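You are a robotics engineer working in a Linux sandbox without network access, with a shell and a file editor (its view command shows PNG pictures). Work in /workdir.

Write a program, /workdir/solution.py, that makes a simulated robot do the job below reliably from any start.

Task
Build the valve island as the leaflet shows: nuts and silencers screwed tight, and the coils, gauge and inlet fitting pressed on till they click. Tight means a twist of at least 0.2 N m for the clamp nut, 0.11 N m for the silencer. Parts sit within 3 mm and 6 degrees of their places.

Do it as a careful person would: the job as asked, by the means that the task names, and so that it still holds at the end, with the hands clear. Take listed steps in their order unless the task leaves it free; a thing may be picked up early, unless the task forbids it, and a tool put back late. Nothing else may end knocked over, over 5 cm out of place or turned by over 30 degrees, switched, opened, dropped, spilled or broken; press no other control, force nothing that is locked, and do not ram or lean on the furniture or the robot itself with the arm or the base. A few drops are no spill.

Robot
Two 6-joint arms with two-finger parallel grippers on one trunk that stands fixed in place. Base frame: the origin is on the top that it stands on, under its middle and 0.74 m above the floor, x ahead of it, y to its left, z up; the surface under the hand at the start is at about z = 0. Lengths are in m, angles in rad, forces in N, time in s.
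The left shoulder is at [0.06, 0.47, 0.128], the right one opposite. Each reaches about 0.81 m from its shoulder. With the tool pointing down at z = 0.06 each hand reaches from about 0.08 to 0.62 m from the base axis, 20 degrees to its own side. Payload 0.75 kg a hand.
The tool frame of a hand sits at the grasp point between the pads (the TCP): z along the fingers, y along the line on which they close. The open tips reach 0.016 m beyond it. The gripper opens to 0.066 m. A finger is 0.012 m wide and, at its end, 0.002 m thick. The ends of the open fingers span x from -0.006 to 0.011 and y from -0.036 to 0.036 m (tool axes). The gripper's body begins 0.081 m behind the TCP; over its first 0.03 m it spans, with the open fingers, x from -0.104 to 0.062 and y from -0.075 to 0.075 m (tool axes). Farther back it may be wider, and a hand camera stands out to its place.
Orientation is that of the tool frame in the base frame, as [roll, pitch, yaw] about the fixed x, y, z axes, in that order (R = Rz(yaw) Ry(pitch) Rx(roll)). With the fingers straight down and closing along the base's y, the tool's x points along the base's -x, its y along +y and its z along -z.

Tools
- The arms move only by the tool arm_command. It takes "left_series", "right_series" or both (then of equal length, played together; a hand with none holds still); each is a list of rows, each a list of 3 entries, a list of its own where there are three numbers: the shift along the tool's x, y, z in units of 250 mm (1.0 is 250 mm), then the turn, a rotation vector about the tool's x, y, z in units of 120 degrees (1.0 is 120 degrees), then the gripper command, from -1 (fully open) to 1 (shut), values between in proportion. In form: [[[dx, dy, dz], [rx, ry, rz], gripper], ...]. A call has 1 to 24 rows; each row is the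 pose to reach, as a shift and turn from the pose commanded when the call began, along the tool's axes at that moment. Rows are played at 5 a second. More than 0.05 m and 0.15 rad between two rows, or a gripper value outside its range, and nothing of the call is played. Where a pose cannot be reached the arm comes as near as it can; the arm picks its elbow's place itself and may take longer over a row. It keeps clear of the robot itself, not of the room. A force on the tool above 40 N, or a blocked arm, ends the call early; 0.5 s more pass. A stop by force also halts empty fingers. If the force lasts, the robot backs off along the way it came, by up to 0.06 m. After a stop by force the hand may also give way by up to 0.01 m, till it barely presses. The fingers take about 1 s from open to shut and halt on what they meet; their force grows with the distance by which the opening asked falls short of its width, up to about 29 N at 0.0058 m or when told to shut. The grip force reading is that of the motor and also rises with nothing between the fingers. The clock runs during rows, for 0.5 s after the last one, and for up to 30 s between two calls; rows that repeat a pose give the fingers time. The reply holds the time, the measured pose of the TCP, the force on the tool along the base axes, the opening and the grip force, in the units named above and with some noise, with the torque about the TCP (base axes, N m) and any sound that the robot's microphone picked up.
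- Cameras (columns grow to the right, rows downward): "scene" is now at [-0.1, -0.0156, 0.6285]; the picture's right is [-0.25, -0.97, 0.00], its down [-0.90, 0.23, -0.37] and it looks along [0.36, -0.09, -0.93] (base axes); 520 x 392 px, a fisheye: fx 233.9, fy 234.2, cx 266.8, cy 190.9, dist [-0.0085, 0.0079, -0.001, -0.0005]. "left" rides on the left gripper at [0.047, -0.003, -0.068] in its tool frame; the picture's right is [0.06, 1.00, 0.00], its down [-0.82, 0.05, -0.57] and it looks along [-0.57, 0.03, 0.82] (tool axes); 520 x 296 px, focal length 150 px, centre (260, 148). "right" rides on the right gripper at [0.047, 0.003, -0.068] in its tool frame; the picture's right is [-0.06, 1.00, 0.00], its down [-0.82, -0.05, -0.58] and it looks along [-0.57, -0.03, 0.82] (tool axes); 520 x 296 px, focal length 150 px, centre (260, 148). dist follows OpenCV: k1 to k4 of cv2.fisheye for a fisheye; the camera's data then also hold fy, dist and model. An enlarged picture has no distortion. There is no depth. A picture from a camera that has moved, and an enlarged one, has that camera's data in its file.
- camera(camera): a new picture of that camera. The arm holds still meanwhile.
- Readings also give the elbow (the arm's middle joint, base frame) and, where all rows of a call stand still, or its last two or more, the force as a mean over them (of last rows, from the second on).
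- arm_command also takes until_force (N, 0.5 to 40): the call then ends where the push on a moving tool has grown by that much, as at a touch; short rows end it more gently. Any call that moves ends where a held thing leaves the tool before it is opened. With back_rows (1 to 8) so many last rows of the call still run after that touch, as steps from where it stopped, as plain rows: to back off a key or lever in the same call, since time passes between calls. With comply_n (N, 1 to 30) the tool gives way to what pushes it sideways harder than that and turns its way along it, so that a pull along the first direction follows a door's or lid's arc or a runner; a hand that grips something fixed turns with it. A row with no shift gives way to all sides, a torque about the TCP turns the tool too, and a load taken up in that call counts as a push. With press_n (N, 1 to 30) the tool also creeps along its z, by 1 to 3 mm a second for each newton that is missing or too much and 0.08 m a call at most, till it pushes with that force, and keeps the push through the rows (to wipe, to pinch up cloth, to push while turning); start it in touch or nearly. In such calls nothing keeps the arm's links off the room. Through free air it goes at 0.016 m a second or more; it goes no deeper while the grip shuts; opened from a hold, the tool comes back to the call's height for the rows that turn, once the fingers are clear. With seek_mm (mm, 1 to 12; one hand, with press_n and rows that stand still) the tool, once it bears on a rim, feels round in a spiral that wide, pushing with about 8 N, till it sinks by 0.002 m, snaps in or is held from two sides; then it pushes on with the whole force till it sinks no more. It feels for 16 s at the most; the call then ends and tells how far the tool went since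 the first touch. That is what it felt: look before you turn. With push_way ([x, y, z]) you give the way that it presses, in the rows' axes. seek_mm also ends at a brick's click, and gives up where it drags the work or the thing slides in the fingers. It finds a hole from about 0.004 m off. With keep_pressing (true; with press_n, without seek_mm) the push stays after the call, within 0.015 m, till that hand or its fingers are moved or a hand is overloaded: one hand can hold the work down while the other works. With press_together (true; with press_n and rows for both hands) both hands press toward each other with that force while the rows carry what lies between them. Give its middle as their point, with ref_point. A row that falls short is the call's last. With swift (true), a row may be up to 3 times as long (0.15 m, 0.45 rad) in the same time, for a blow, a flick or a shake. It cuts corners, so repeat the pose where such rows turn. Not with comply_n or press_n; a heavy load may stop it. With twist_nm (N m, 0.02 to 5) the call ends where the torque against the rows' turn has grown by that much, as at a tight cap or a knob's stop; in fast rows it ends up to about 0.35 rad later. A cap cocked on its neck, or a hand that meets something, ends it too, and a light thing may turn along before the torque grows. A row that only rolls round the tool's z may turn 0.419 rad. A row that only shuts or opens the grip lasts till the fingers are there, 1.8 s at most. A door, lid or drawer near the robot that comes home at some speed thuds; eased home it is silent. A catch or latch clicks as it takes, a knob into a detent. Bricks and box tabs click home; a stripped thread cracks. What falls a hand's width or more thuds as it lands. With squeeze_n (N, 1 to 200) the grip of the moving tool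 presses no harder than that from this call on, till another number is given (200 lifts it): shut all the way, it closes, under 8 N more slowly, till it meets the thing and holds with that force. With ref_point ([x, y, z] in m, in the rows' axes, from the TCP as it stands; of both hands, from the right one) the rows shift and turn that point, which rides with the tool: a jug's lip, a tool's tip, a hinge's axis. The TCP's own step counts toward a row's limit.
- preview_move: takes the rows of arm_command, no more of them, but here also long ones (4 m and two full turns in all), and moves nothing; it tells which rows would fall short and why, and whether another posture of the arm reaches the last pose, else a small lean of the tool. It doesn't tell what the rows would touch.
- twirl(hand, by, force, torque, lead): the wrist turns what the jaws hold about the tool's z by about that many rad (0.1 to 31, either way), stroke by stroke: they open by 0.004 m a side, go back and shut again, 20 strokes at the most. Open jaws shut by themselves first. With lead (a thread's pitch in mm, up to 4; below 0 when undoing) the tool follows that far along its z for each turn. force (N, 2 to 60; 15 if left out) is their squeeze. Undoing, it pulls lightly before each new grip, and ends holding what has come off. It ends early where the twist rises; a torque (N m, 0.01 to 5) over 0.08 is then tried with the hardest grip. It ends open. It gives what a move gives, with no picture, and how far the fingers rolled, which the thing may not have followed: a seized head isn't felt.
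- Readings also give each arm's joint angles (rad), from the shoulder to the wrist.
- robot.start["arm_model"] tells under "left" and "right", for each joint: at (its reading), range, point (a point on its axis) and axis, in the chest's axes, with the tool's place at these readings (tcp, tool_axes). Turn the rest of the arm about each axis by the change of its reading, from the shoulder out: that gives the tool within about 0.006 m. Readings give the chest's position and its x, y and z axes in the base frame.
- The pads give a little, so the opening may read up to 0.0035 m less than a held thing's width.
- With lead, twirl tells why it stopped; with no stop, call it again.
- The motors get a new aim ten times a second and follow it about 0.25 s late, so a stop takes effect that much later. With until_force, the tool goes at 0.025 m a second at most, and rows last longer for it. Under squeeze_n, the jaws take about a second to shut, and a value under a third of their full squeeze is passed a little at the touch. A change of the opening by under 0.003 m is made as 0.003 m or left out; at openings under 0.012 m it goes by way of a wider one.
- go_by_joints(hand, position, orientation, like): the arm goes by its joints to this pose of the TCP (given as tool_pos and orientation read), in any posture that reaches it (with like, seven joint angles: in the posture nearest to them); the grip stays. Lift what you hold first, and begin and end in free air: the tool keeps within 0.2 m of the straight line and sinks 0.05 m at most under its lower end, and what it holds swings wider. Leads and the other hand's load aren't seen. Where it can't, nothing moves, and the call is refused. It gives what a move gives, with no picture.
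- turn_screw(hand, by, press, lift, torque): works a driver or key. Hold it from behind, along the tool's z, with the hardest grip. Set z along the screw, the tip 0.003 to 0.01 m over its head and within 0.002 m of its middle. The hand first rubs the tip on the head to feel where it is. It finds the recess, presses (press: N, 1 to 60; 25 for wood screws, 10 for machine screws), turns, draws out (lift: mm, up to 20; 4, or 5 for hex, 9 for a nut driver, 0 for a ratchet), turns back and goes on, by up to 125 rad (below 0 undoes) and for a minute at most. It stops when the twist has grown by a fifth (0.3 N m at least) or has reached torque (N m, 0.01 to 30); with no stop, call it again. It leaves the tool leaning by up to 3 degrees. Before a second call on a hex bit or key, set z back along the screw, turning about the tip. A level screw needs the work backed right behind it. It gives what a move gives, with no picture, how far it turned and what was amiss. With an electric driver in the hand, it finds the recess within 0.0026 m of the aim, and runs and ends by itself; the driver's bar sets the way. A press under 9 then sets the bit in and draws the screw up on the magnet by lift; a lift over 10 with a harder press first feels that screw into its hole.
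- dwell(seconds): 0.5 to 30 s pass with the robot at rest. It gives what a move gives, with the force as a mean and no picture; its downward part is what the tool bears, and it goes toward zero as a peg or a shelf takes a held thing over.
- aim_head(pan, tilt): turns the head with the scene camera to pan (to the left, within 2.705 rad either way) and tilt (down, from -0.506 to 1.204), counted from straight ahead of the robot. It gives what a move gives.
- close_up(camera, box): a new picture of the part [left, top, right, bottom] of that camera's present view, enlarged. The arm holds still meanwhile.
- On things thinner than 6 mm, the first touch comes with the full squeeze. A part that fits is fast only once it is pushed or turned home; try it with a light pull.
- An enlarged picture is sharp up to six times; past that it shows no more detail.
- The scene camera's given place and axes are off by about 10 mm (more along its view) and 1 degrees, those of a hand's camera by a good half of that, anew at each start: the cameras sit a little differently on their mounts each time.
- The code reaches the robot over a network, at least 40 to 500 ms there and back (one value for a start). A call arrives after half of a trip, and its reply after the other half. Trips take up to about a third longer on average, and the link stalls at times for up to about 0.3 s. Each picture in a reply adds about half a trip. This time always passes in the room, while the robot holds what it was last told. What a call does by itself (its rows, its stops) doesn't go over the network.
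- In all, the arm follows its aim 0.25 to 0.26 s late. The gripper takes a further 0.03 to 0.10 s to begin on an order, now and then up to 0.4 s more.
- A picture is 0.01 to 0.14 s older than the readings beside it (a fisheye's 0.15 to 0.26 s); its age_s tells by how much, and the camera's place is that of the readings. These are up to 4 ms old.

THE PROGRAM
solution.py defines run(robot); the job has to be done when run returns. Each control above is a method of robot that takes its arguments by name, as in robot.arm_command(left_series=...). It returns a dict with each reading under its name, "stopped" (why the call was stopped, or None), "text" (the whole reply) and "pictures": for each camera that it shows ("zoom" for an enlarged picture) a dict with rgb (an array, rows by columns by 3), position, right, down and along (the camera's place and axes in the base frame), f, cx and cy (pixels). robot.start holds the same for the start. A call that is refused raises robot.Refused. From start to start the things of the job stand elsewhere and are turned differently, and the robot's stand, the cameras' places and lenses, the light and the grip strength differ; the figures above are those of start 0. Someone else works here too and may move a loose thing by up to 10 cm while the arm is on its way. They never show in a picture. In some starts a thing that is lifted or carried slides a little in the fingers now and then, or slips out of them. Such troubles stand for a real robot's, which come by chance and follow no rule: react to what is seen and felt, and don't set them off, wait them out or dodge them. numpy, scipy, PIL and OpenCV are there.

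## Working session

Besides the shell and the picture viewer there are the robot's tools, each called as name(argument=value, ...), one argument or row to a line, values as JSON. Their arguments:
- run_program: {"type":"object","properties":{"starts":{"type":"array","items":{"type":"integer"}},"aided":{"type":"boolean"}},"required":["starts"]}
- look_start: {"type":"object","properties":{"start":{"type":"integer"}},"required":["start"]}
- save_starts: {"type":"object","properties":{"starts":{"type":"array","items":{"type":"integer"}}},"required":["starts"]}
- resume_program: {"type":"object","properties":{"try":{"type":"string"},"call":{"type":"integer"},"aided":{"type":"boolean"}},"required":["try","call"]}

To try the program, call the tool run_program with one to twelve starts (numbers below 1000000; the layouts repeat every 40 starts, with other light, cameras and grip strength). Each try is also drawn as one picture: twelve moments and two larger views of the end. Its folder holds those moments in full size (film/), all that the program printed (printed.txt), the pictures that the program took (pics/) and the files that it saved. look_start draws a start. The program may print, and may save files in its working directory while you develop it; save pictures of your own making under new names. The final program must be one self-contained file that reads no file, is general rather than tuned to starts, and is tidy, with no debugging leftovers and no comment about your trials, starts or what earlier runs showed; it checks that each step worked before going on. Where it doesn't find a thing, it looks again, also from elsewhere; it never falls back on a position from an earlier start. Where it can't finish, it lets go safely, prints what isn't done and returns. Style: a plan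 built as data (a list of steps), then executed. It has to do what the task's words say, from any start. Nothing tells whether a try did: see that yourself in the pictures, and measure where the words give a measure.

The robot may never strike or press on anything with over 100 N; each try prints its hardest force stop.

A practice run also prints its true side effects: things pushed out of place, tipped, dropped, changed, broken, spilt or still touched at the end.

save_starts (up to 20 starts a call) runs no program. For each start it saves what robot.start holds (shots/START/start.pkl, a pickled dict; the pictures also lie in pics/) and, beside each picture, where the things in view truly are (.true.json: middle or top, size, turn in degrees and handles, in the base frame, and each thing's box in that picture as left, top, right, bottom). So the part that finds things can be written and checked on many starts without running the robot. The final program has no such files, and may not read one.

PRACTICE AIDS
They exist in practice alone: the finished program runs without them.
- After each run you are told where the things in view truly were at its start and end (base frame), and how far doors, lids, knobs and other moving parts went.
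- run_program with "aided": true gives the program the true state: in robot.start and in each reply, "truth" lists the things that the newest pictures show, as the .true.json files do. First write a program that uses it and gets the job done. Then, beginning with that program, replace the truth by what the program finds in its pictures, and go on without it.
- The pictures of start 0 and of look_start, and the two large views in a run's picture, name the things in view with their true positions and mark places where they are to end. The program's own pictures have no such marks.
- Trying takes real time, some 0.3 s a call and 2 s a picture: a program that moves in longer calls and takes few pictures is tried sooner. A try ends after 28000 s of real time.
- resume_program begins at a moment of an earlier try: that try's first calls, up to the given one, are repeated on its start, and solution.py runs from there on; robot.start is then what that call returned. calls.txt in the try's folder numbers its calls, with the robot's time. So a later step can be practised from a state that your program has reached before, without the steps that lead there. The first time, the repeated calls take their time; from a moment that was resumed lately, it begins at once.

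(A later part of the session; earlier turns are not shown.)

```bash
cd /workdir; ls; wc -l src/*; cat src/30_parts.py
```

```text
__pycache__
b.sh
build.sh
pics
runs
shots
solution.py
src
start0
w
   128 src/10_geometry.py
   243 src/20_shapes.py
   208 src/30_parts.py
   384 src/40_vision.py
   253 src/50_bench.py
   293 src/60_arm.py
   306 src/70_planning.py
   275 src/80_observer.py
   413 src/85_worker.py
    15 src/90_run.py
    48 src/95_dev.py
  2566 total

# ---------------------------------------------------------------- the things of the job
# The manifold's frame: x to the right as seen from its label, y to the rear, origin on its top face.

STATIONS = (-60, -20, 20, 60)
STUDS = ((-92, -14), (92, -14))
REAR_PORTS = ((-138, 18), (138, 18))
FRONT_PORTS = ((-138, -19), (138, -19))
HOLDER_HOLES = ((-75, 4.9), (-25, 4.9), (25, 4.15), (75, 4.15))
MANIFOLD_TOP, RACK_TOP, HOLDER_TOP = 32, 14, 18


def manifold_shape():
    s = Shape(4).box((311.4, 69.3), -26, 0, STEEL).box((348, 70), -MANIFOLD_TOP, -26, BLACK)
    s.edge[s.edge[:, 2] < -MM, 12] = 0      # its lower edges lie in shadow
    for rear, front, stud in zip(REAR_PORTS, FRONT_PORTS, STUDS):
        s.disc(5.5, 0, STEEL, rear).disc(4.7, 0, STEEL, front).round(2.8, 0, 61, STEEL, stud)
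    for x in STATIONS:
        for y in (-10, 0, 10):
            s.disc(2.5, 0, BLACK, (x, y))
        for y in (-21, 21):
            s.round(2.9, 0, 16.5, STEEL, (x, y), rims=(True, False)).round(2.9, 16.5, 18, STEEL, (x, y), 2.2, (False, True))
    return s


def holder_shape():
    s = Shape(4).box((196, 36.4), -HOLDER_TOP, 0, BLACK)
    for x, radius in HOLDER_HOLES:
        s.disc(radius, 0, BLACK, (x, 0))
    return with_tabs(s, 29, -HOLDER_TOP)


def rack_shape():
    return with_tabs(Shape(4).box((178, 42), -RACK_TOP, 0, BLACK), 32, -RACK_TOP)


def with_tabs(shape, y, z):
    for side in (-1, 1):
        shape.box((22, 22), z, z + 3, STEEL, (0, side * y)).round(5, z + 3, z + 7, STEEL, (0, side * y))
    return shape


def valve_shape(paint):
    return (Shape(2.5).box((23.5, 57), 0, 31.9, paint).round(4.4, 32, 53.4, BRASS, (0, 15), rims=(True, False))
            .round(4.4, 53.4, 55, BRASS, (0, 15), tip=3, rims=(False, True)))


def plate_shape(size, height, paint, holes, step):
    s = Shape(step).box(size, 0, height, paint)
    for at, radius in holes:
        s.disc(radius, height, BLACK, at).disc(radius, 0, BLACK, at, -EZ)
    return s


def seal_shape():
    holes = [((0, y), 2.7) for y in (-10, 0, 10)] + [((0, y), 3.4) for y in (-21, 21)]
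    return plate_shape((24, 56), 6, GREEN, holes, 2.2)


def bar_shape():
    s = plate_shape((207.4, 17.7), 10, STEEL, [((x, 0), 3.75) for x, _ in STUDS], 2.2)
    s.edge[np.abs(s.edge[:, 3]) < 0.999, 12] *= 3       # only its ends and holes tell where it is along its length
    return s


def coil_shape():
    return (Shape().box((22.3, 22.3), 0, 25.2, BLACK).round(7.6, 25.2, 26, STEEL, rims=(False, True))
            .disc(4.8, 26, BLACK).disc(4.8, 0, BLACK, up=-EZ))


def nut_shape():
    return (Shape().round(8, 0, 5, BRASS, rims=(True, False)).polygon(12, 13, 5, 15, BRASS)
            .disc(3.25, 15, BLACK).disc(3.25, 0, BLACK, up=-EZ))


def gauge_shape():
    return (Shape(rolls=True).round(3.9, 0, 12, STEEL, rims=(True, False)).round(6, 12, 20.5, BRASS, rims=(True, False))
            .round(16, 20.5, 35.2, BLACK).round(14.4, 35.2, 36, STEEL, rims=(False, True)).disc(1.55, 36.7, BLACK))


def fitting_shape():
    return (Shape(1.5, rolls=True).round(3, 0, 1.3, STEEL, tip=3.9, rims=(True, False))
            .round(3.9, 1.3, 11, STEEL, rims=(False, False)).polygon(6, 8.5, 11, 19.5, STEEL)
            .round(7, 19.5, 29.6, STEEL, rims=(False, False)).round(7, 29.6, 33.1, BLUE).disc(3.9, 33.1, BLACK))


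def silencer_shape():
    return (Shape(1.8, rolls=True).round(3.95, 0, 2.8, BRASS, rims=(True, False))
            .round(4.6, 2.8, 8, BRASS, rims=(False, False)).polygon(6, 11, 8, 16, BRASS)
            .round(8.9, 16, 44, SINTER, rims=(False, False)).round(8.9, 44, 47.1, SINTER, tip=6.9, rims=(False, True))
            .disc(9.02, 16, SINTER))


def pinches(points, axes, width, depths, cost=0.0):
    """Ways to hold a part: a point of it between the pads, the closing axis, the width, the point's z in the tool."""
    return [(np.array(point) * MM, axis, width * MM, depth * MM, cost + 0.1 * i + 0.25 * k)
            for i, point in enumerate(points) for axis in axes for k, depth in enumerate(depths)]


@dataclass(eq=False)
class Kind:
    """A sort of part. Its frame has z up as it is installed, and the origin under its middle."""
    name: str
    shape: Shape
    paint: int          # the colour by which it is first noticed
    rests: list         # directions of its own that may point down when it lies still; the usual one first
    holds: list
    turns: int = 1      # it looks the same after this share of a turn about z
    flips: bool = False  # it is the same upside down
    dial: bool = False  # its needle, which points along x, tells how it is turned
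    eyelets: tuple = ()  # the holes of a long part

    def __post_init__(self):
        self.cloud = self.shape.cloud
        self.corners = self.cloud[ConvexHull(self.cloud).vertices]
        self.centre = EZ * self.cloud[:, 2].max() / 2
        self.radius = np.linalg.norm(self.corners - self.centre, axis=1).max()
        self.area = self.shape.skin[self.shape.skin[:, 7] == self.paint, 6].sum() / 6
        flips = [np.eye(4)] + [pose(rot(EX * np.pi), 2 * self.centre)] * self.flips
        self.symmetries = [spin(2 * np.pi * k / self.turns) @ F for F in flips for k in range(1 if self.dial else self.turns)]

    def resting(self, down, yaw, spot):
        """Its pose when it rests with that direction down and its middle over the spot."""
        down = unit(np.asarray(down, float))
        R = rot(EZ * yaw) @ (rot(EX * np.pi) if down[2] > 0.999 else swing(down, -EZ))
        height = ((self.corners - self.centre) @ down).max()
        return pose(R, np.asarray(spot) + EZ * height - R @ self.centre)

    def lowest(self, T):
        """The height of what it rests on; the corners of a hexagon on a round body do not count."""
        return apply(T, self.corners)[:, 2].min() + 1.2 * MM * (self.turns == 6 and abs(T[2, 2]) < 0.5)

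    def nearest(self, T, to):
        """Of the poses that look like T, the one turned least from another."""
        return max((T @ S for S in self.symmetries), key=lambda U: np.trace(U[:3, :3].T @ to[:3, :3]))


ALL_ROUND, ABOUT_X = circle(12)[:6], circle(24)[[0, 1, -1]]
VALVE_RESTS = [-EZ, EX, -EX, EY, -EY, (0, -0.49, 0.87)]
VALVE_HOLDS = (pinches([(0, y, 22) for y in (0, 7, -7, 14)], [EX], 24, (4, 11))
               + pinches([(0, 0, 22)], [EY], 58, (4, 11), 1.5) + pinches([(0, -12, 16)], [EZ], 32, (7, 11), 1.0))
KINDS = {k.name: k for k in (
    Kind("blue valve", valve_shape(BLUE), BLUE, VALVE_RESTS, VALVE_HOLDS),
    Kind("red valve", valve_shape(RED), RED, VALVE_RESTS, VALVE_HOLDS),
    Kind("silver valve", valve_shape(STEEL), STEEL, VALVE_RESTS, VALVE_HOLDS),
    Kind("seal plate", seal_shape(), GREEN, [-EZ, EX],
         pinches([(0, y, 3) for y in (0, 8, -8, 15, -15)], [EX], 24, (13.2, 14.5)) + pinches([(0, 0, 3)], [EY], 56, (13.2,), 1.5)
         + pinches([(0, 0, 3)], [EZ], 6, (7,), 1.0), 2, True),
    Kind("clamp bar", bar_shape(), STEEL, [-EZ, EY],
         pinches([(x, 0, 5) for x in (0, 12, -12, 38, -38)], [EY], 18, (12.6, 14)) + pinches([(0, 0, 5)], [EZ], 10, (9,), 1.0),
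         2, True, eyelets=tuple((x * MM, 0, 5 * MM) for x, _ in STUDS)),
    Kind("clamp nut", nut_shape(), BRASS, [-EZ, EZ, circle(12, np.pi / 12)[0]],
         pinches([(0, 0, 10)], circle(12, np.pi / 12)[:6], 25.1, (11.5, 13)), 12),
    Kind("coil", coil_shape(), BLACK, [-EZ, EZ, EX], pinches([(0, 0, 17), (0, 0, 9)], [EX, EY], 22.5, (7.5, 11)), 4),
    Kind("silencer", silencer_shape(), SINTER, [EY, EZ],
         pinches([(0, 0, 33), (0, 0, 24)], ALL_ROUND, 18, (4, 8, 11)) + pinches([(0, 0, 12)], ABOUT_X, 20, (9, 11), 2)
         + pinches([(0, 0, 33), (0, 0, 24)], ABOUT_X[1:], 18, (11,), 1) + pinches([(0, 0, 1.5)], [EX], 9, (9,), 4), 6),
    Kind("gauge", gauge_shape(), BLACK, [-EZ, EZ, EY, (0, 0.85, -0.52)], pinches([(0, 0, 28)], ALL_ROUND, 32, (6, 10)), 24, dial=True),
    Kind("inlet fitting", fitting_shape(), BLUE, [EY, -EZ, EZ],
         pinches([(0, 0, 26)], ALL_ROUND, 14, (7, 10, 12)) + pinches([(0, 0, 26)], ABOUT_X[1:], 14, (12,), 1)
         + pinches([(0, 0, 4)], [EX], 7.8, (10.5,), 4), 6),
)}
MANIFOLD, HOLDER, RACK = manifold_shape(), holder_shape(), rack_shape()


@dataclass(eq=False)
class Part:
    """One real part and where it is believed to be."""
    kind: Kind
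    T: np.ndarray
    score: float = 1.0

    @property
    def middle(self):
        return apply(self.T, self.kind.centre)


@dataclass(frozen=True)
class Step:
    """A part to install: its seat on the manifold (mm), the way it slides to it, and how it is made fast."""
    part: str
    seat: tuple
    slide: float
    finish: str = "lay"     # "lay", "press" or "screw"
    yaw: float = 0.0
    torque: float = 0.0     # the least twist that counts as tight
    thread: float = 0.0     # the share of the slide that it has to be screwed
    in_port: bool = False   # it can stand in its port while the hand takes a new hold

    @property
    def kind(self):
        return KINDS[self.part]

    @property
    def T(self):
        return shift(*np.multiply(self.seat, MM)) @ spin(self.yaw * DEG)


PLAN = (
    [Step("silencer", (*port, -8), 8, "screw", torque=0.11, thread=7, in_port=True) for port in REAR_PORTS]
    + [Step("seal plate", (x, 0, 0), 18) for x in STATIONS]
    + [Step(f"{colour} valve", (x, 0, 6), 12) for colour, x in zip(("blue", "red", "blue", "silver"), STATIONS)]
    + [Step("clamp bar", (0, -14, 38), 23)]
    + [Step("clamp nut", (*stud, 48), 13, "screw", torque=0.2, thread=6.5) for stud in STUDS]
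    + [Step("coil", (x, 15, 38), 23, "press") for x in STATIONS]
    + [Step("gauge", (*FRONT_PORTS[0], -12), 12, "press", yaw=225, in_port=True),
       Step("inlet fitting", (*FRONT_PORTS[1], -11), 11, "press", yaw=90, in_port=True)]
)
```

```bash
cd /workdir; cat src/85_worker.py
```

```text
# ---------------------------------------------------------------- handling parts

MOST_TRIES = 14
PITCH = 1.0 * MM
FINGERTIPS = np.array([3.7, 0, 15.6]) * MM
STROKE_END = 2.7        # the last joint turns this far to either side when screwing


def carry_on(actions):
    """Does each action, whatever becomes of the ones before."""
    for action in actions:
        try:
            action()
        except TROUBLES as trouble:
            print(trouble)
            DEV.say("carry_on", trouble if isinstance(trouble, Setback) else "CRASH " + traceback.format_exc())  #dev


class Worker(Observer):
    """Carries out the steps of the plan."""

    def __init__(self, robot):
        super().__init__(robot)
        self.hold = self.current = self.view = None
        self.attempt, self.banned = None, []    # the (arm, tool pose) that is being tried, and those that have failed
        self.last_seen, self.lost = np.array([0.3, 0, 0]), False

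    def install(self, step):
        """Brings a part to its seat, by way of new holds where needed; tells whether it is installed."""
        self.banned, self.current = [], None
        for _ in range(MOST_TRIES):
            self.attempt = None
            try:
                if self.hold is None:
                    self.fetch(step)
                if self.deliver(step):
                    return True
            except TROUBLES as trouble:
                print(f"{step.part}: {trouble}")
                DEV.say("SETBACK", trouble if isinstance(trouble, Setback) else "CRASH " + traceback.format_exc())  #dev
                self.recover(step)
        return False

    def recover(self, step):
        """Lets go of a part that is fast or has slipped and looks where it is, and lifts the hands off."""
        hold, actions = self.hold, []
        if self.attempt is not None and (hold is None or hold.kept):
            self.banned.append(self.attempt)
        if hold is not None and (hold.fast or not hold.kept):
            actions = [self.release, functools.partial(self.review, hold.arm, hold.part, step)]
        carry_on(actions + [functools.partial(self.lift_off, arm) for arm in self.arms])

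    def lift_off(self, arm):
        if self.hold is None and arm.opening < 0.005:
            arm.set_grip(0.02)
        if arm.tool[2, 3] < TRAVEL_HEIGHT:
            arm.line(shift(z=0.04) @ arm.tool, 0.3, free=False)

    def review(self, arm, part, step):
        """Looks at a part that has left the hand at its seat; one that has left it elsewhere counts as lost."""
        arm.set_grip(FULL_OPENING)
        away = norm(part.middle - apply(self.bench.manifold @ step.T, part.kind.centre))
        if away > step.slide * MM + 0.035 or self.sight_loose(arm, part, step) is None:
            raise self.lose(part)

    def lose(self, part):
        self.bench.loose.remove(part)
        self.last_seen, self.lost, self.attempt = part.middle, True, None
        return Setback(f"the {part.kind.name} is not where it was")

    def stand_down(self):
        """Puts a part that is still in a hand back where it was taken up, and moves the hands clear."""
        def put_back():
            self.travel(self.hold.arm, self.goal_for(shift(z=0.03) @ self.hold.part.T), self.hold.load)
            self.put_down(Spot(self.hold.part.T))

        carry_on([put_back, self.release] * (self.hold is not None) + [functools.partial(self.park, arm) for arm in self.arms])

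    # -- picking up

    def fetch(self, step):
        if self.lost or not any(part.kind is step.kind for part in self.bench.loose):
            self.lost = False
            self.search(step.kind, self.last_seen)
        rightward = self.bench.manifold[:3, 0]
        parts = sorted((p for p in self.bench.loose if p.kind is step.kind), key=lambda p: (p is not self.current, p.middle @ rightward))
        problem = Setback(f"no {step.part} is to be found")
        for part in parts:
            try:
                hop = plan_hop(self.arms, self.bench, part, step, self.banned)
            except Setback as setback:
                problem = setback
                continue
            self.current, self.last_seen = part, part.middle
            return self.pick(part, *self.approach(part, step, hop))
        for part in parts:
            self.bench.loose.remove(part)
            self.inspect(part.middle * (1, 1, 0))
        raise problem

    def approach(self, part, step, hop):
        """Brings a hand over the part and looks; returns the plan and the tool pose for the grasp."""
        for look in range(4):
            arm, T = self.attempt = hop.arm, part.T @ hop.grasp
            arm.grip = FULL_OPENING
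            self.travel(arm, shift(z=LOOK_HEIGHT) @ T)
            seen = self.sight_loose(arm, part, step)
            if seen is None:
                raise self.lose(part)
            hop = plan_hop(self.arms, self.bench, part, step, self.banned, hop)
            distance, angle = gap(shift(z=LOOK_HEIGHT) @ seen @ hop.grasp, arm.tool)
            if hop.arm is arm and distance < 0.03 and angle < 25 * DEG:
                self.attempt = arm, part.T @ hop.grasp
                return hop, seen @ hop.grasp
            self.banned += [self.attempt] * (look > 0)
        raise Setback(f"no steady view of the {part.kind.name}")

    def pick(self, part, hop, T):
        arm, name = hop.arm, part.kind.name
        arm.grip = Surroundings(self.bench, part).widest(part.T @ hop.grasp, hop.width)
        high, low = shift(z=0.045) @ T, shift(z=0.022) @ T
        arm.run(arm.straight(arm.tool, high) + arm.straight(high, low)[1:], 0.4, hold=1)
        arm.settle(low, across=0.8 * MM, along=3 * MM, yaw=1.5 * DEG, tries=1)
        arm.line(T, 0.2, hold=1)
        DEV.say("at grasp", DEV.mmdeg(inv(T) @ arm.tool), arm.force)  #dev
        if not -1.5 * MM < (arm.tool - T)[2, 3] < 1.2 * MM and arm.force[2] < 12:
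            arm.line(T, 0.1, hold=1)
            DEV.say("at grasp", DEV.mmdeg(inv(T) @ arm.tool), arm.force)  #dev
        if (arm.tool - T)[2, 3] > 3 * MM:
            raise Setback(f"the fingers did not get down beside the {name}")
        held = inv(arm.tool) @ T @ inv(hop.grasp)
        arm.set_grip(0.0)
        DEV.say("gripped", arm.opening / MM, hop.width / MM, self.link.readings[arm.side + "_gripper_force"])  #dev
        if not -4.5 * MM < arm.opening - hop.width < 3.5 * MM:
            arm.set_grip(max(arm.opening, hop.width) + 0.008)
            raise Setback(f"the fingers did not close on the {name}")
        held[1, 3] = inv(hop.grasp)[1, 3]
        self.bench.loose.remove(part)
        self.hold, self.attempt, self.link.sounds = Hold(arm, part, held, hop.width, hop.spot), None, ""

    # -- bringing

    def deliver(self, step):
        """Takes the held part to its seat or to a place for a new hold; tells whether it is installed."""
        hold, spot = self.hold, self.hold.spot
        if spot is not None and spot.final and self.stands_in(spot, step):
            seat = self.turn_in_place(spot, step)
        else:
            spot = self.carry(step)
            seat = self.insert(spot, step) if spot.slide else self.put_down(spot)
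        if spot.final:
            getattr(self, step.finish)(spot, step, seat)
            self.confirm(hold.arm, hold.part, step)
        else:
            self.release()
            hold.part.T = hold.part.T if spot.slide else spot.T
        return spot.final

    def goal_for(self, T):
        """The tool pose that gives the held part this pose."""
        return T @ inv(self.hold.T)

    def check_hold(self):
        if not self.hold.kept:
            raise Setback(f"the {self.hold.part.kind.name} has slipped out of the fingers")

    def carry(self, step):
        """Brings the held part over its spot; where it has shifted in the fingers, over one that suits the new hold."""
        hold, arm = self.hold, self.hold.arm
        for _ in range(3):
            if hold.spot is None:
                hold.spot = plan_hop(self.arms, self.bench, hold.part, step, self.banned, hold=hold).spot
            spot, before, hold.spot = hold.spot, hold.T, None
            self.attempt = arm, self.goal_for(spot.T)
            self.travel(arm, self.goal_for(shift(z=spot.slide + 0.02) @ spot.T), hold.load)
            self.check_hold()
            self.view = self.look_at_load(spot)
            distance, angle = gap(self.goal_for(spot.T), spot.T @ inv(before))
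            slant = np.arccos(np.clip(-hold.T[2, 2], -1, 1))
            if distance < 6 * MM and angle < 8 * DEG and slant < MOST_SLANT[step.finish if spot.final else None]:
                break
        return spot

    def look_at_load(self, spot):
        hold = self.hold
        view = hold.arm.look(np.vstack([apply(hold.pose, hold.part.kind.corners), ball(spot.T[:3, 3] + EZ * spot.slide, 0.045)]))
        self.sight_held(hold.arm, view, hold)
        return view

    def seat_in(self, view, spot, step):
        """The spot as this picture has it; a part whose turn does not matter keeps the turn that it has."""
        hold = self.hold
        manifold = self.sight_island(hold.arm, view, spot.T[:3, 3], moved_solids(hold.part.kind.shape.solid, hold.pose))
        seat = manifold @ inv(self.bench.manifold) @ spot.T
        if step.finish == "screw" or not spot.final:
            seat[:3, :3] = swing(hold.pose[:3, 2], seat[:3, 2]) @ hold.pose[:3, :3]
        DEV.say("off", DEV.mmdeg(inv(seat) @ hold.pose))  #dev
        return seat

    def hover(self, seat, height):
        hold, T = self.hold, self.goal_for(shift(z=height) @ seat)
        if abs((hold.arm.tool - T)[2, 3]) > 3 * MM:
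            hold.arm.line(T, 0.15, hold=4)
        n = DEV.n  #dev
        yaw = min(0.6 * MM / hold.part.kind.radius, 1.5 * DEG)
        hold.arm.settle(T, hold.T[:3, 3], across=0.65 * MM, along=3 * MM, yaw=yaw, tries=4)
        DEV.say("settled", DEV.n - n, DEV.mmdeg(inv(seat) @ hold.pose))  #dev
        self.check_hold()

    def lower(self, seat, height, stride=2.5 * MM):
        """Lowers the held part by steps toward a height over its seat, until it is borne; returns its height."""
        hold, arm = self.hold, self.hold.arm
        start, way = shift(*(seat - hold.pose)[:2, 3]) @ arm.tool, max(self.height_over(seat) - height, 0)
        for depth in np.linspace(0, way, int(np.ceil(way / stride)) + 1)[1:]:
            stopped = arm.line(shift(z=-depth) @ start, 0.08, hold=1, free=False)["stopped"]
            lag = (arm.tool - start)[2, 3] + depth
            DEV.say("lowered", lag / MM, DEV.mmdeg(inv(seat) @ hold.pose), arm.force)  #dev
            self.check_hold()
            if stopped or lag > 3.5 * MM or lag > 1.5 * MM and arm.force[2] > 5:
                break
        return self.height_over(seat)

    def height_over(self, seat):
        return (self.hold.pose - seat)[2, 3]

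    def push(self, arm, force):
        """Pushes straight down until the force has grown by so much; the push ends with the call."""
        down = arm.aim[:3, :3] @ arm.tool[:3, :3].T @ -EZ
        depths = np.linspace(0, 0.012 + 0.003 * force, 20)[1:]
        if not arm.play([shift(*(down * depth)) @ arm.aim for depth in depths], until_force=force)["stopped"]:
            arm.play([shift(*(-down * depths[-1] * share)) @ arm.aim for share in (0.25, 0.5, 0.75, 1)])
        DEV.say("pushed", force, self.link.readings[arm.side + "_ft_force"], arm.tool[:3, 3] / MM)  #dev

    def feel_in(self):
        arm = self.hold.arm
        arm.play([arm.aim] * 2, press_n=8, seek_mm=4, push_way=(arm.tool[:3, :3].T @ -EZ).tolist())
        self.push(arm, 1)

    def put_down(self, spot):
        self.hold.arm.line(self.goal_for(shift(z=FALLS[-1] / 2) @ spot.T), 0.15, hold=1, free=False)
        self.lower(spot.T, -6 * MM)
        return spot.T

    def insert(self, spot, step):
        """Sets the held part into its port or onto its pins as far as it slides; returns its seat."""
        hold, view = self.hold, self.view
        for _ in range(3):
            self.hover(self.seat_in(view, spot, step), spot.slide + 6.5 * MM)
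            seat = self.seat_in(self.look_at_load(spot), spot, step)
            self.hover(seat, spot.slide + 4 * MM)
            if self.enters(spot, step, seat, 1.1 * MM):
                return seat
            self.feel_in()
            felt = shift(*(hold.pose - seat)[:2, 3]) @ seat
            DEV.say("FELT", DEV.mmdeg(inv(seat) @ hold.pose))  #dev
            if gap(felt, seat)[0] < 4.5 * MM and self.enters(spot, step, felt, 1.8 * MM):
                return felt
            hold.arm.line(self.goal_for(shift(z=spot.slide + 0.018) @ seat), 0.15, hold=2, free=False)
            self.check_hold()
            view = self.look_at_load(spot)
        raise Setback(f"the {step.part} does not go in")

    def enters(self, spot, step, seat, slack):
        """Lowers the part and tells whether it goes in: by its depth or, where a thread stops it early, by a look."""
        if self.lower(seat, spot.slide - 8 * MM) < spot.slide - 4.5 * MM and not (step.thread and step.in_port):
            return True
        return step.thread > 0 and norm(self.seen_offset(spot, step)[:2]) < slack

    def seen_offset(self, spot, step):
        """How far from its seat a new picture shows the held part."""
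        seat = self.seat_in(self.look_at_load(spot), spot, step)
        return (self.hold.pose - seat)[:3, 3]

    def stands_in(self, spot, step):
        """Whether the held part was taken up from its own port, stud or pins."""
        offset = inv(spot.T) @ self.hold.part.T
        round_part = step.in_port or step.thread
        return (norm(offset[:2, 3]) < 3.5 * MM and offset[2, 2] > np.cos(8 * DEG)
                and offset[2, 3] < spot.slide + (3 if round_part else -4) * MM and (round_part or offset[0, 0] > np.cos(10 * DEG)))

    def turn_in_place(self, spot, step):
        """Gives its turn to a part that is in its place already; returns its seat."""
        hold = self.hold
        hold.spot, seat = None, hold.arm.drift @ spot.T
        seat[:2, 3] = hold.pose[:2, 3]
        if step.finish == "press":
            self.look_at_load(spot)
            T = self.goal_for(shift(z=self.height_over(seat)) @ seat)
            hold.arm.run([hold.arm.solve(T)], 0.7, hold=1, free=False)
        return seat

    # -- making fast

    def bed(self, spot, step, seat):
        """Lowers the held part until it is borne; returns how high over its seat a look then shows it."""
        self.lower(seat, 3 * MM, 6 * MM)
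        self.lower(seat, -6 * MM)
        offset = self.seen_offset(spot, step)
        if norm(offset[:2]) > 3.5 * MM or offset[2] > spot.slide - 2 * MM:
            raise Setback(f"the {step.part} does not go down to its seat")
        return offset[2]

    def lay(self, spot, step, seat):
        height = self.bed(spot, step, seat)
        for force in (8, 14):
            if height > 3 * MM:
                self.push(self.hold.arm, force)
                height = self.seen_offset(spot, step)[2]
        self.release()

    def press(self, spot, step, seat):
        """Presses the part home in the grip or, if it slides there, with the fingertips on its top."""
        hold, arm = self.hold, self.hold.arm
        self.link.sounds = ""
        self.bed(spot, step, seat)
        hold.fast = True
        home = self.clicks(arm, (20, 27)) or self.is_fast()
        self.release()
        if not home:
            top = apply(hold.part.T, 2 * step.kind.centre)
            arm.set_grip(hold.width / 2)
            arm.line(shift(*(top + EZ * 5 * MM - apply(arm.tool, FINGERTIPS))) @ arm.tool, 0.3, hold=2)
            home = self.clicks(arm, (20, 27, 33))
            arm.line(shift(z=0.04) @ arm.tool, 0.3, free=False)
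        if not home:
            raise Setback(f"the {step.part} did not click")

    def clicks(self, arm, forces):
        for force in forces:
            if not self.link.heard_click:
                self.push(arm, force)
        return self.link.heard_click

    def is_fast(self):
        """Tries the held part with a light pull."""
        arm = self.hold.arm
        aim, height = arm.aim, arm.tool[2, 3]
        arm.line(shift(z=0.0065) @ arm.tool, 0.2, hold=1, free=False)
        fast = arm.tool[2, 3] - height < 3 * MM and arm.force[2] < -8 and self.hold.kept
        DEV.say("pulled", (arm.tool[2, 3] - height) / MM, arm.force)  #dev
        arm.play([aim] * 2)
        return fast

    def roll(self, by, sink=0.0, most=0.4, **options):
        """Turns the hand about its own axis while it sinks by so much."""
        arm, count = self.hold.arm, int(abs(by) / most) + 1
        return arm.play([arm.aim @ spin(by * k / count) @ shift(z=sink * k / count) for k in range(1, count + 1)], **options)

    def screw(self, spot, step, seat):
        """Turns the part stroke by stroke, with the hand following the thread down, until it is tight."""
        hold, arm = self.hold, self.hold.arm
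        axis, turned = (hold.pose @ shift(z=(inv(hold.T)[2, 3])))[:3, 3], 0.0
        lowest = seat[2, 3] + spot.slide * step.in_port + FINGERTIPS[2] + 6 * MM
        for stroke in range(18):
            start = arm.joints[5]
            by = STROKE_END - start
            stopped = self.roll(by, PITCH * by / (2 * np.pi), twist_nm=step.torque)["stopped"]
            turned += arm.joints[5] - start
            self.log("turned", turned, seat)  #dev
            self.check_hold()
            if stopped and self.tighten(step, seat):
                return self.release()
            if not hold.fast and by > 1.5:
                if not self.is_fast():
                    raise Setback(f"the thread of the {step.part} has not caught")
                hold.fast = True
            arm.set_grip(hold.width + 0.012)
            height = max(axis[2] - PITCH * turned / (2 * np.pi), lowest)
            arm.play([shift(*(0.7 * (np.r_[axis[:2], height] - arm.tool[:3, 3]))) @ arm.aim])
            self.roll(-STROKE_END - arm.joints[5])
            self.log("back", turned, seat)  #dev
            arm.set_grip(0.0)
            self.check_hold()
        raise Setback(f"the {step.part} does not get tight")

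    def log(self, tag, turned, seat):  #dev
        arm = self.hold.arm; r = self.link.readings  #dev
        DEV.say(tag, turned, (arm.tool - seat)[:3, 3] / MM, "j6", arm.joints[5], "lag", (arm.joints_of(arm.aim) - arm.joints)[5] * 1e3, "tq", float(np.dot(r[arm.side + "_wrist_torque"], arm.read[:3, 2])), r[arm.side + "_ft_force"], arm.opening / MM)  #dev

    def tighten(self, step, seat):
        """Turns on in small steps until the twist is well above the least that counts as tight."""
        arm, twists = self.hold.arm, [0.0]
        while len(twists) < 12 and arm.joints[5] < 2.95:
            arm.play([arm.aim @ spin(0.02)] * 2)
            twists.append(arm.twist)
            self.log("tighten", 0, seat)  #dev
            if min(twists[-2:]) > step.torque + 0.1:
                return True
        return np.mean(twists[-5:]) > step.torque + 0.05

    def release(self):
        """Lets go and lifts the hand off."""
        hold, arm = self.hold, self.hold.arm
        hold.part.T, self.hold = hold.pose, None
        margin = Surroundings(self.bench).widest(arm.tool, hold.width) - hold.width
        self.bench.loose.append(hold.part)
        arm.set_grip(hold.width + min(margin, 0.012))
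        arm.line(shift(z=0.055) @ arm.tool, 0.3, free=False)

    def confirm(self, arm, part, step):
        """Looks whether the part sits at its place, and books it as installed if so."""
        kind, seat = part.kind, self.bench.manifold @ step.T
        self.review(arm, part, step)
        offset = inv(seat) @ kind.nearest(part.T, seat)
        DEV.say("RESULT", step.part, DEV.mmdeg(shift(*-kind.centre) @ offset @ shift(*kind.centre)))  #dev
        error, slack = apply(offset, kind.centre) - kind.centre, 1 if step.finish == "lay" else 2
        angle = np.arccos(min(offset[2, 2], 1)) if step.thread else norm(rotvec(offset))
        if norm(error[:2]) > slack * 3 * MM or abs(error[2]) > slack * 3 * MM or angle > slack * 6 * DEG:
            raise Setback(f"the {step.part} does not sit at its place")
        self.bench.loose.remove(part)
        self.bench.installed.append(Part(kind, step.T))
```

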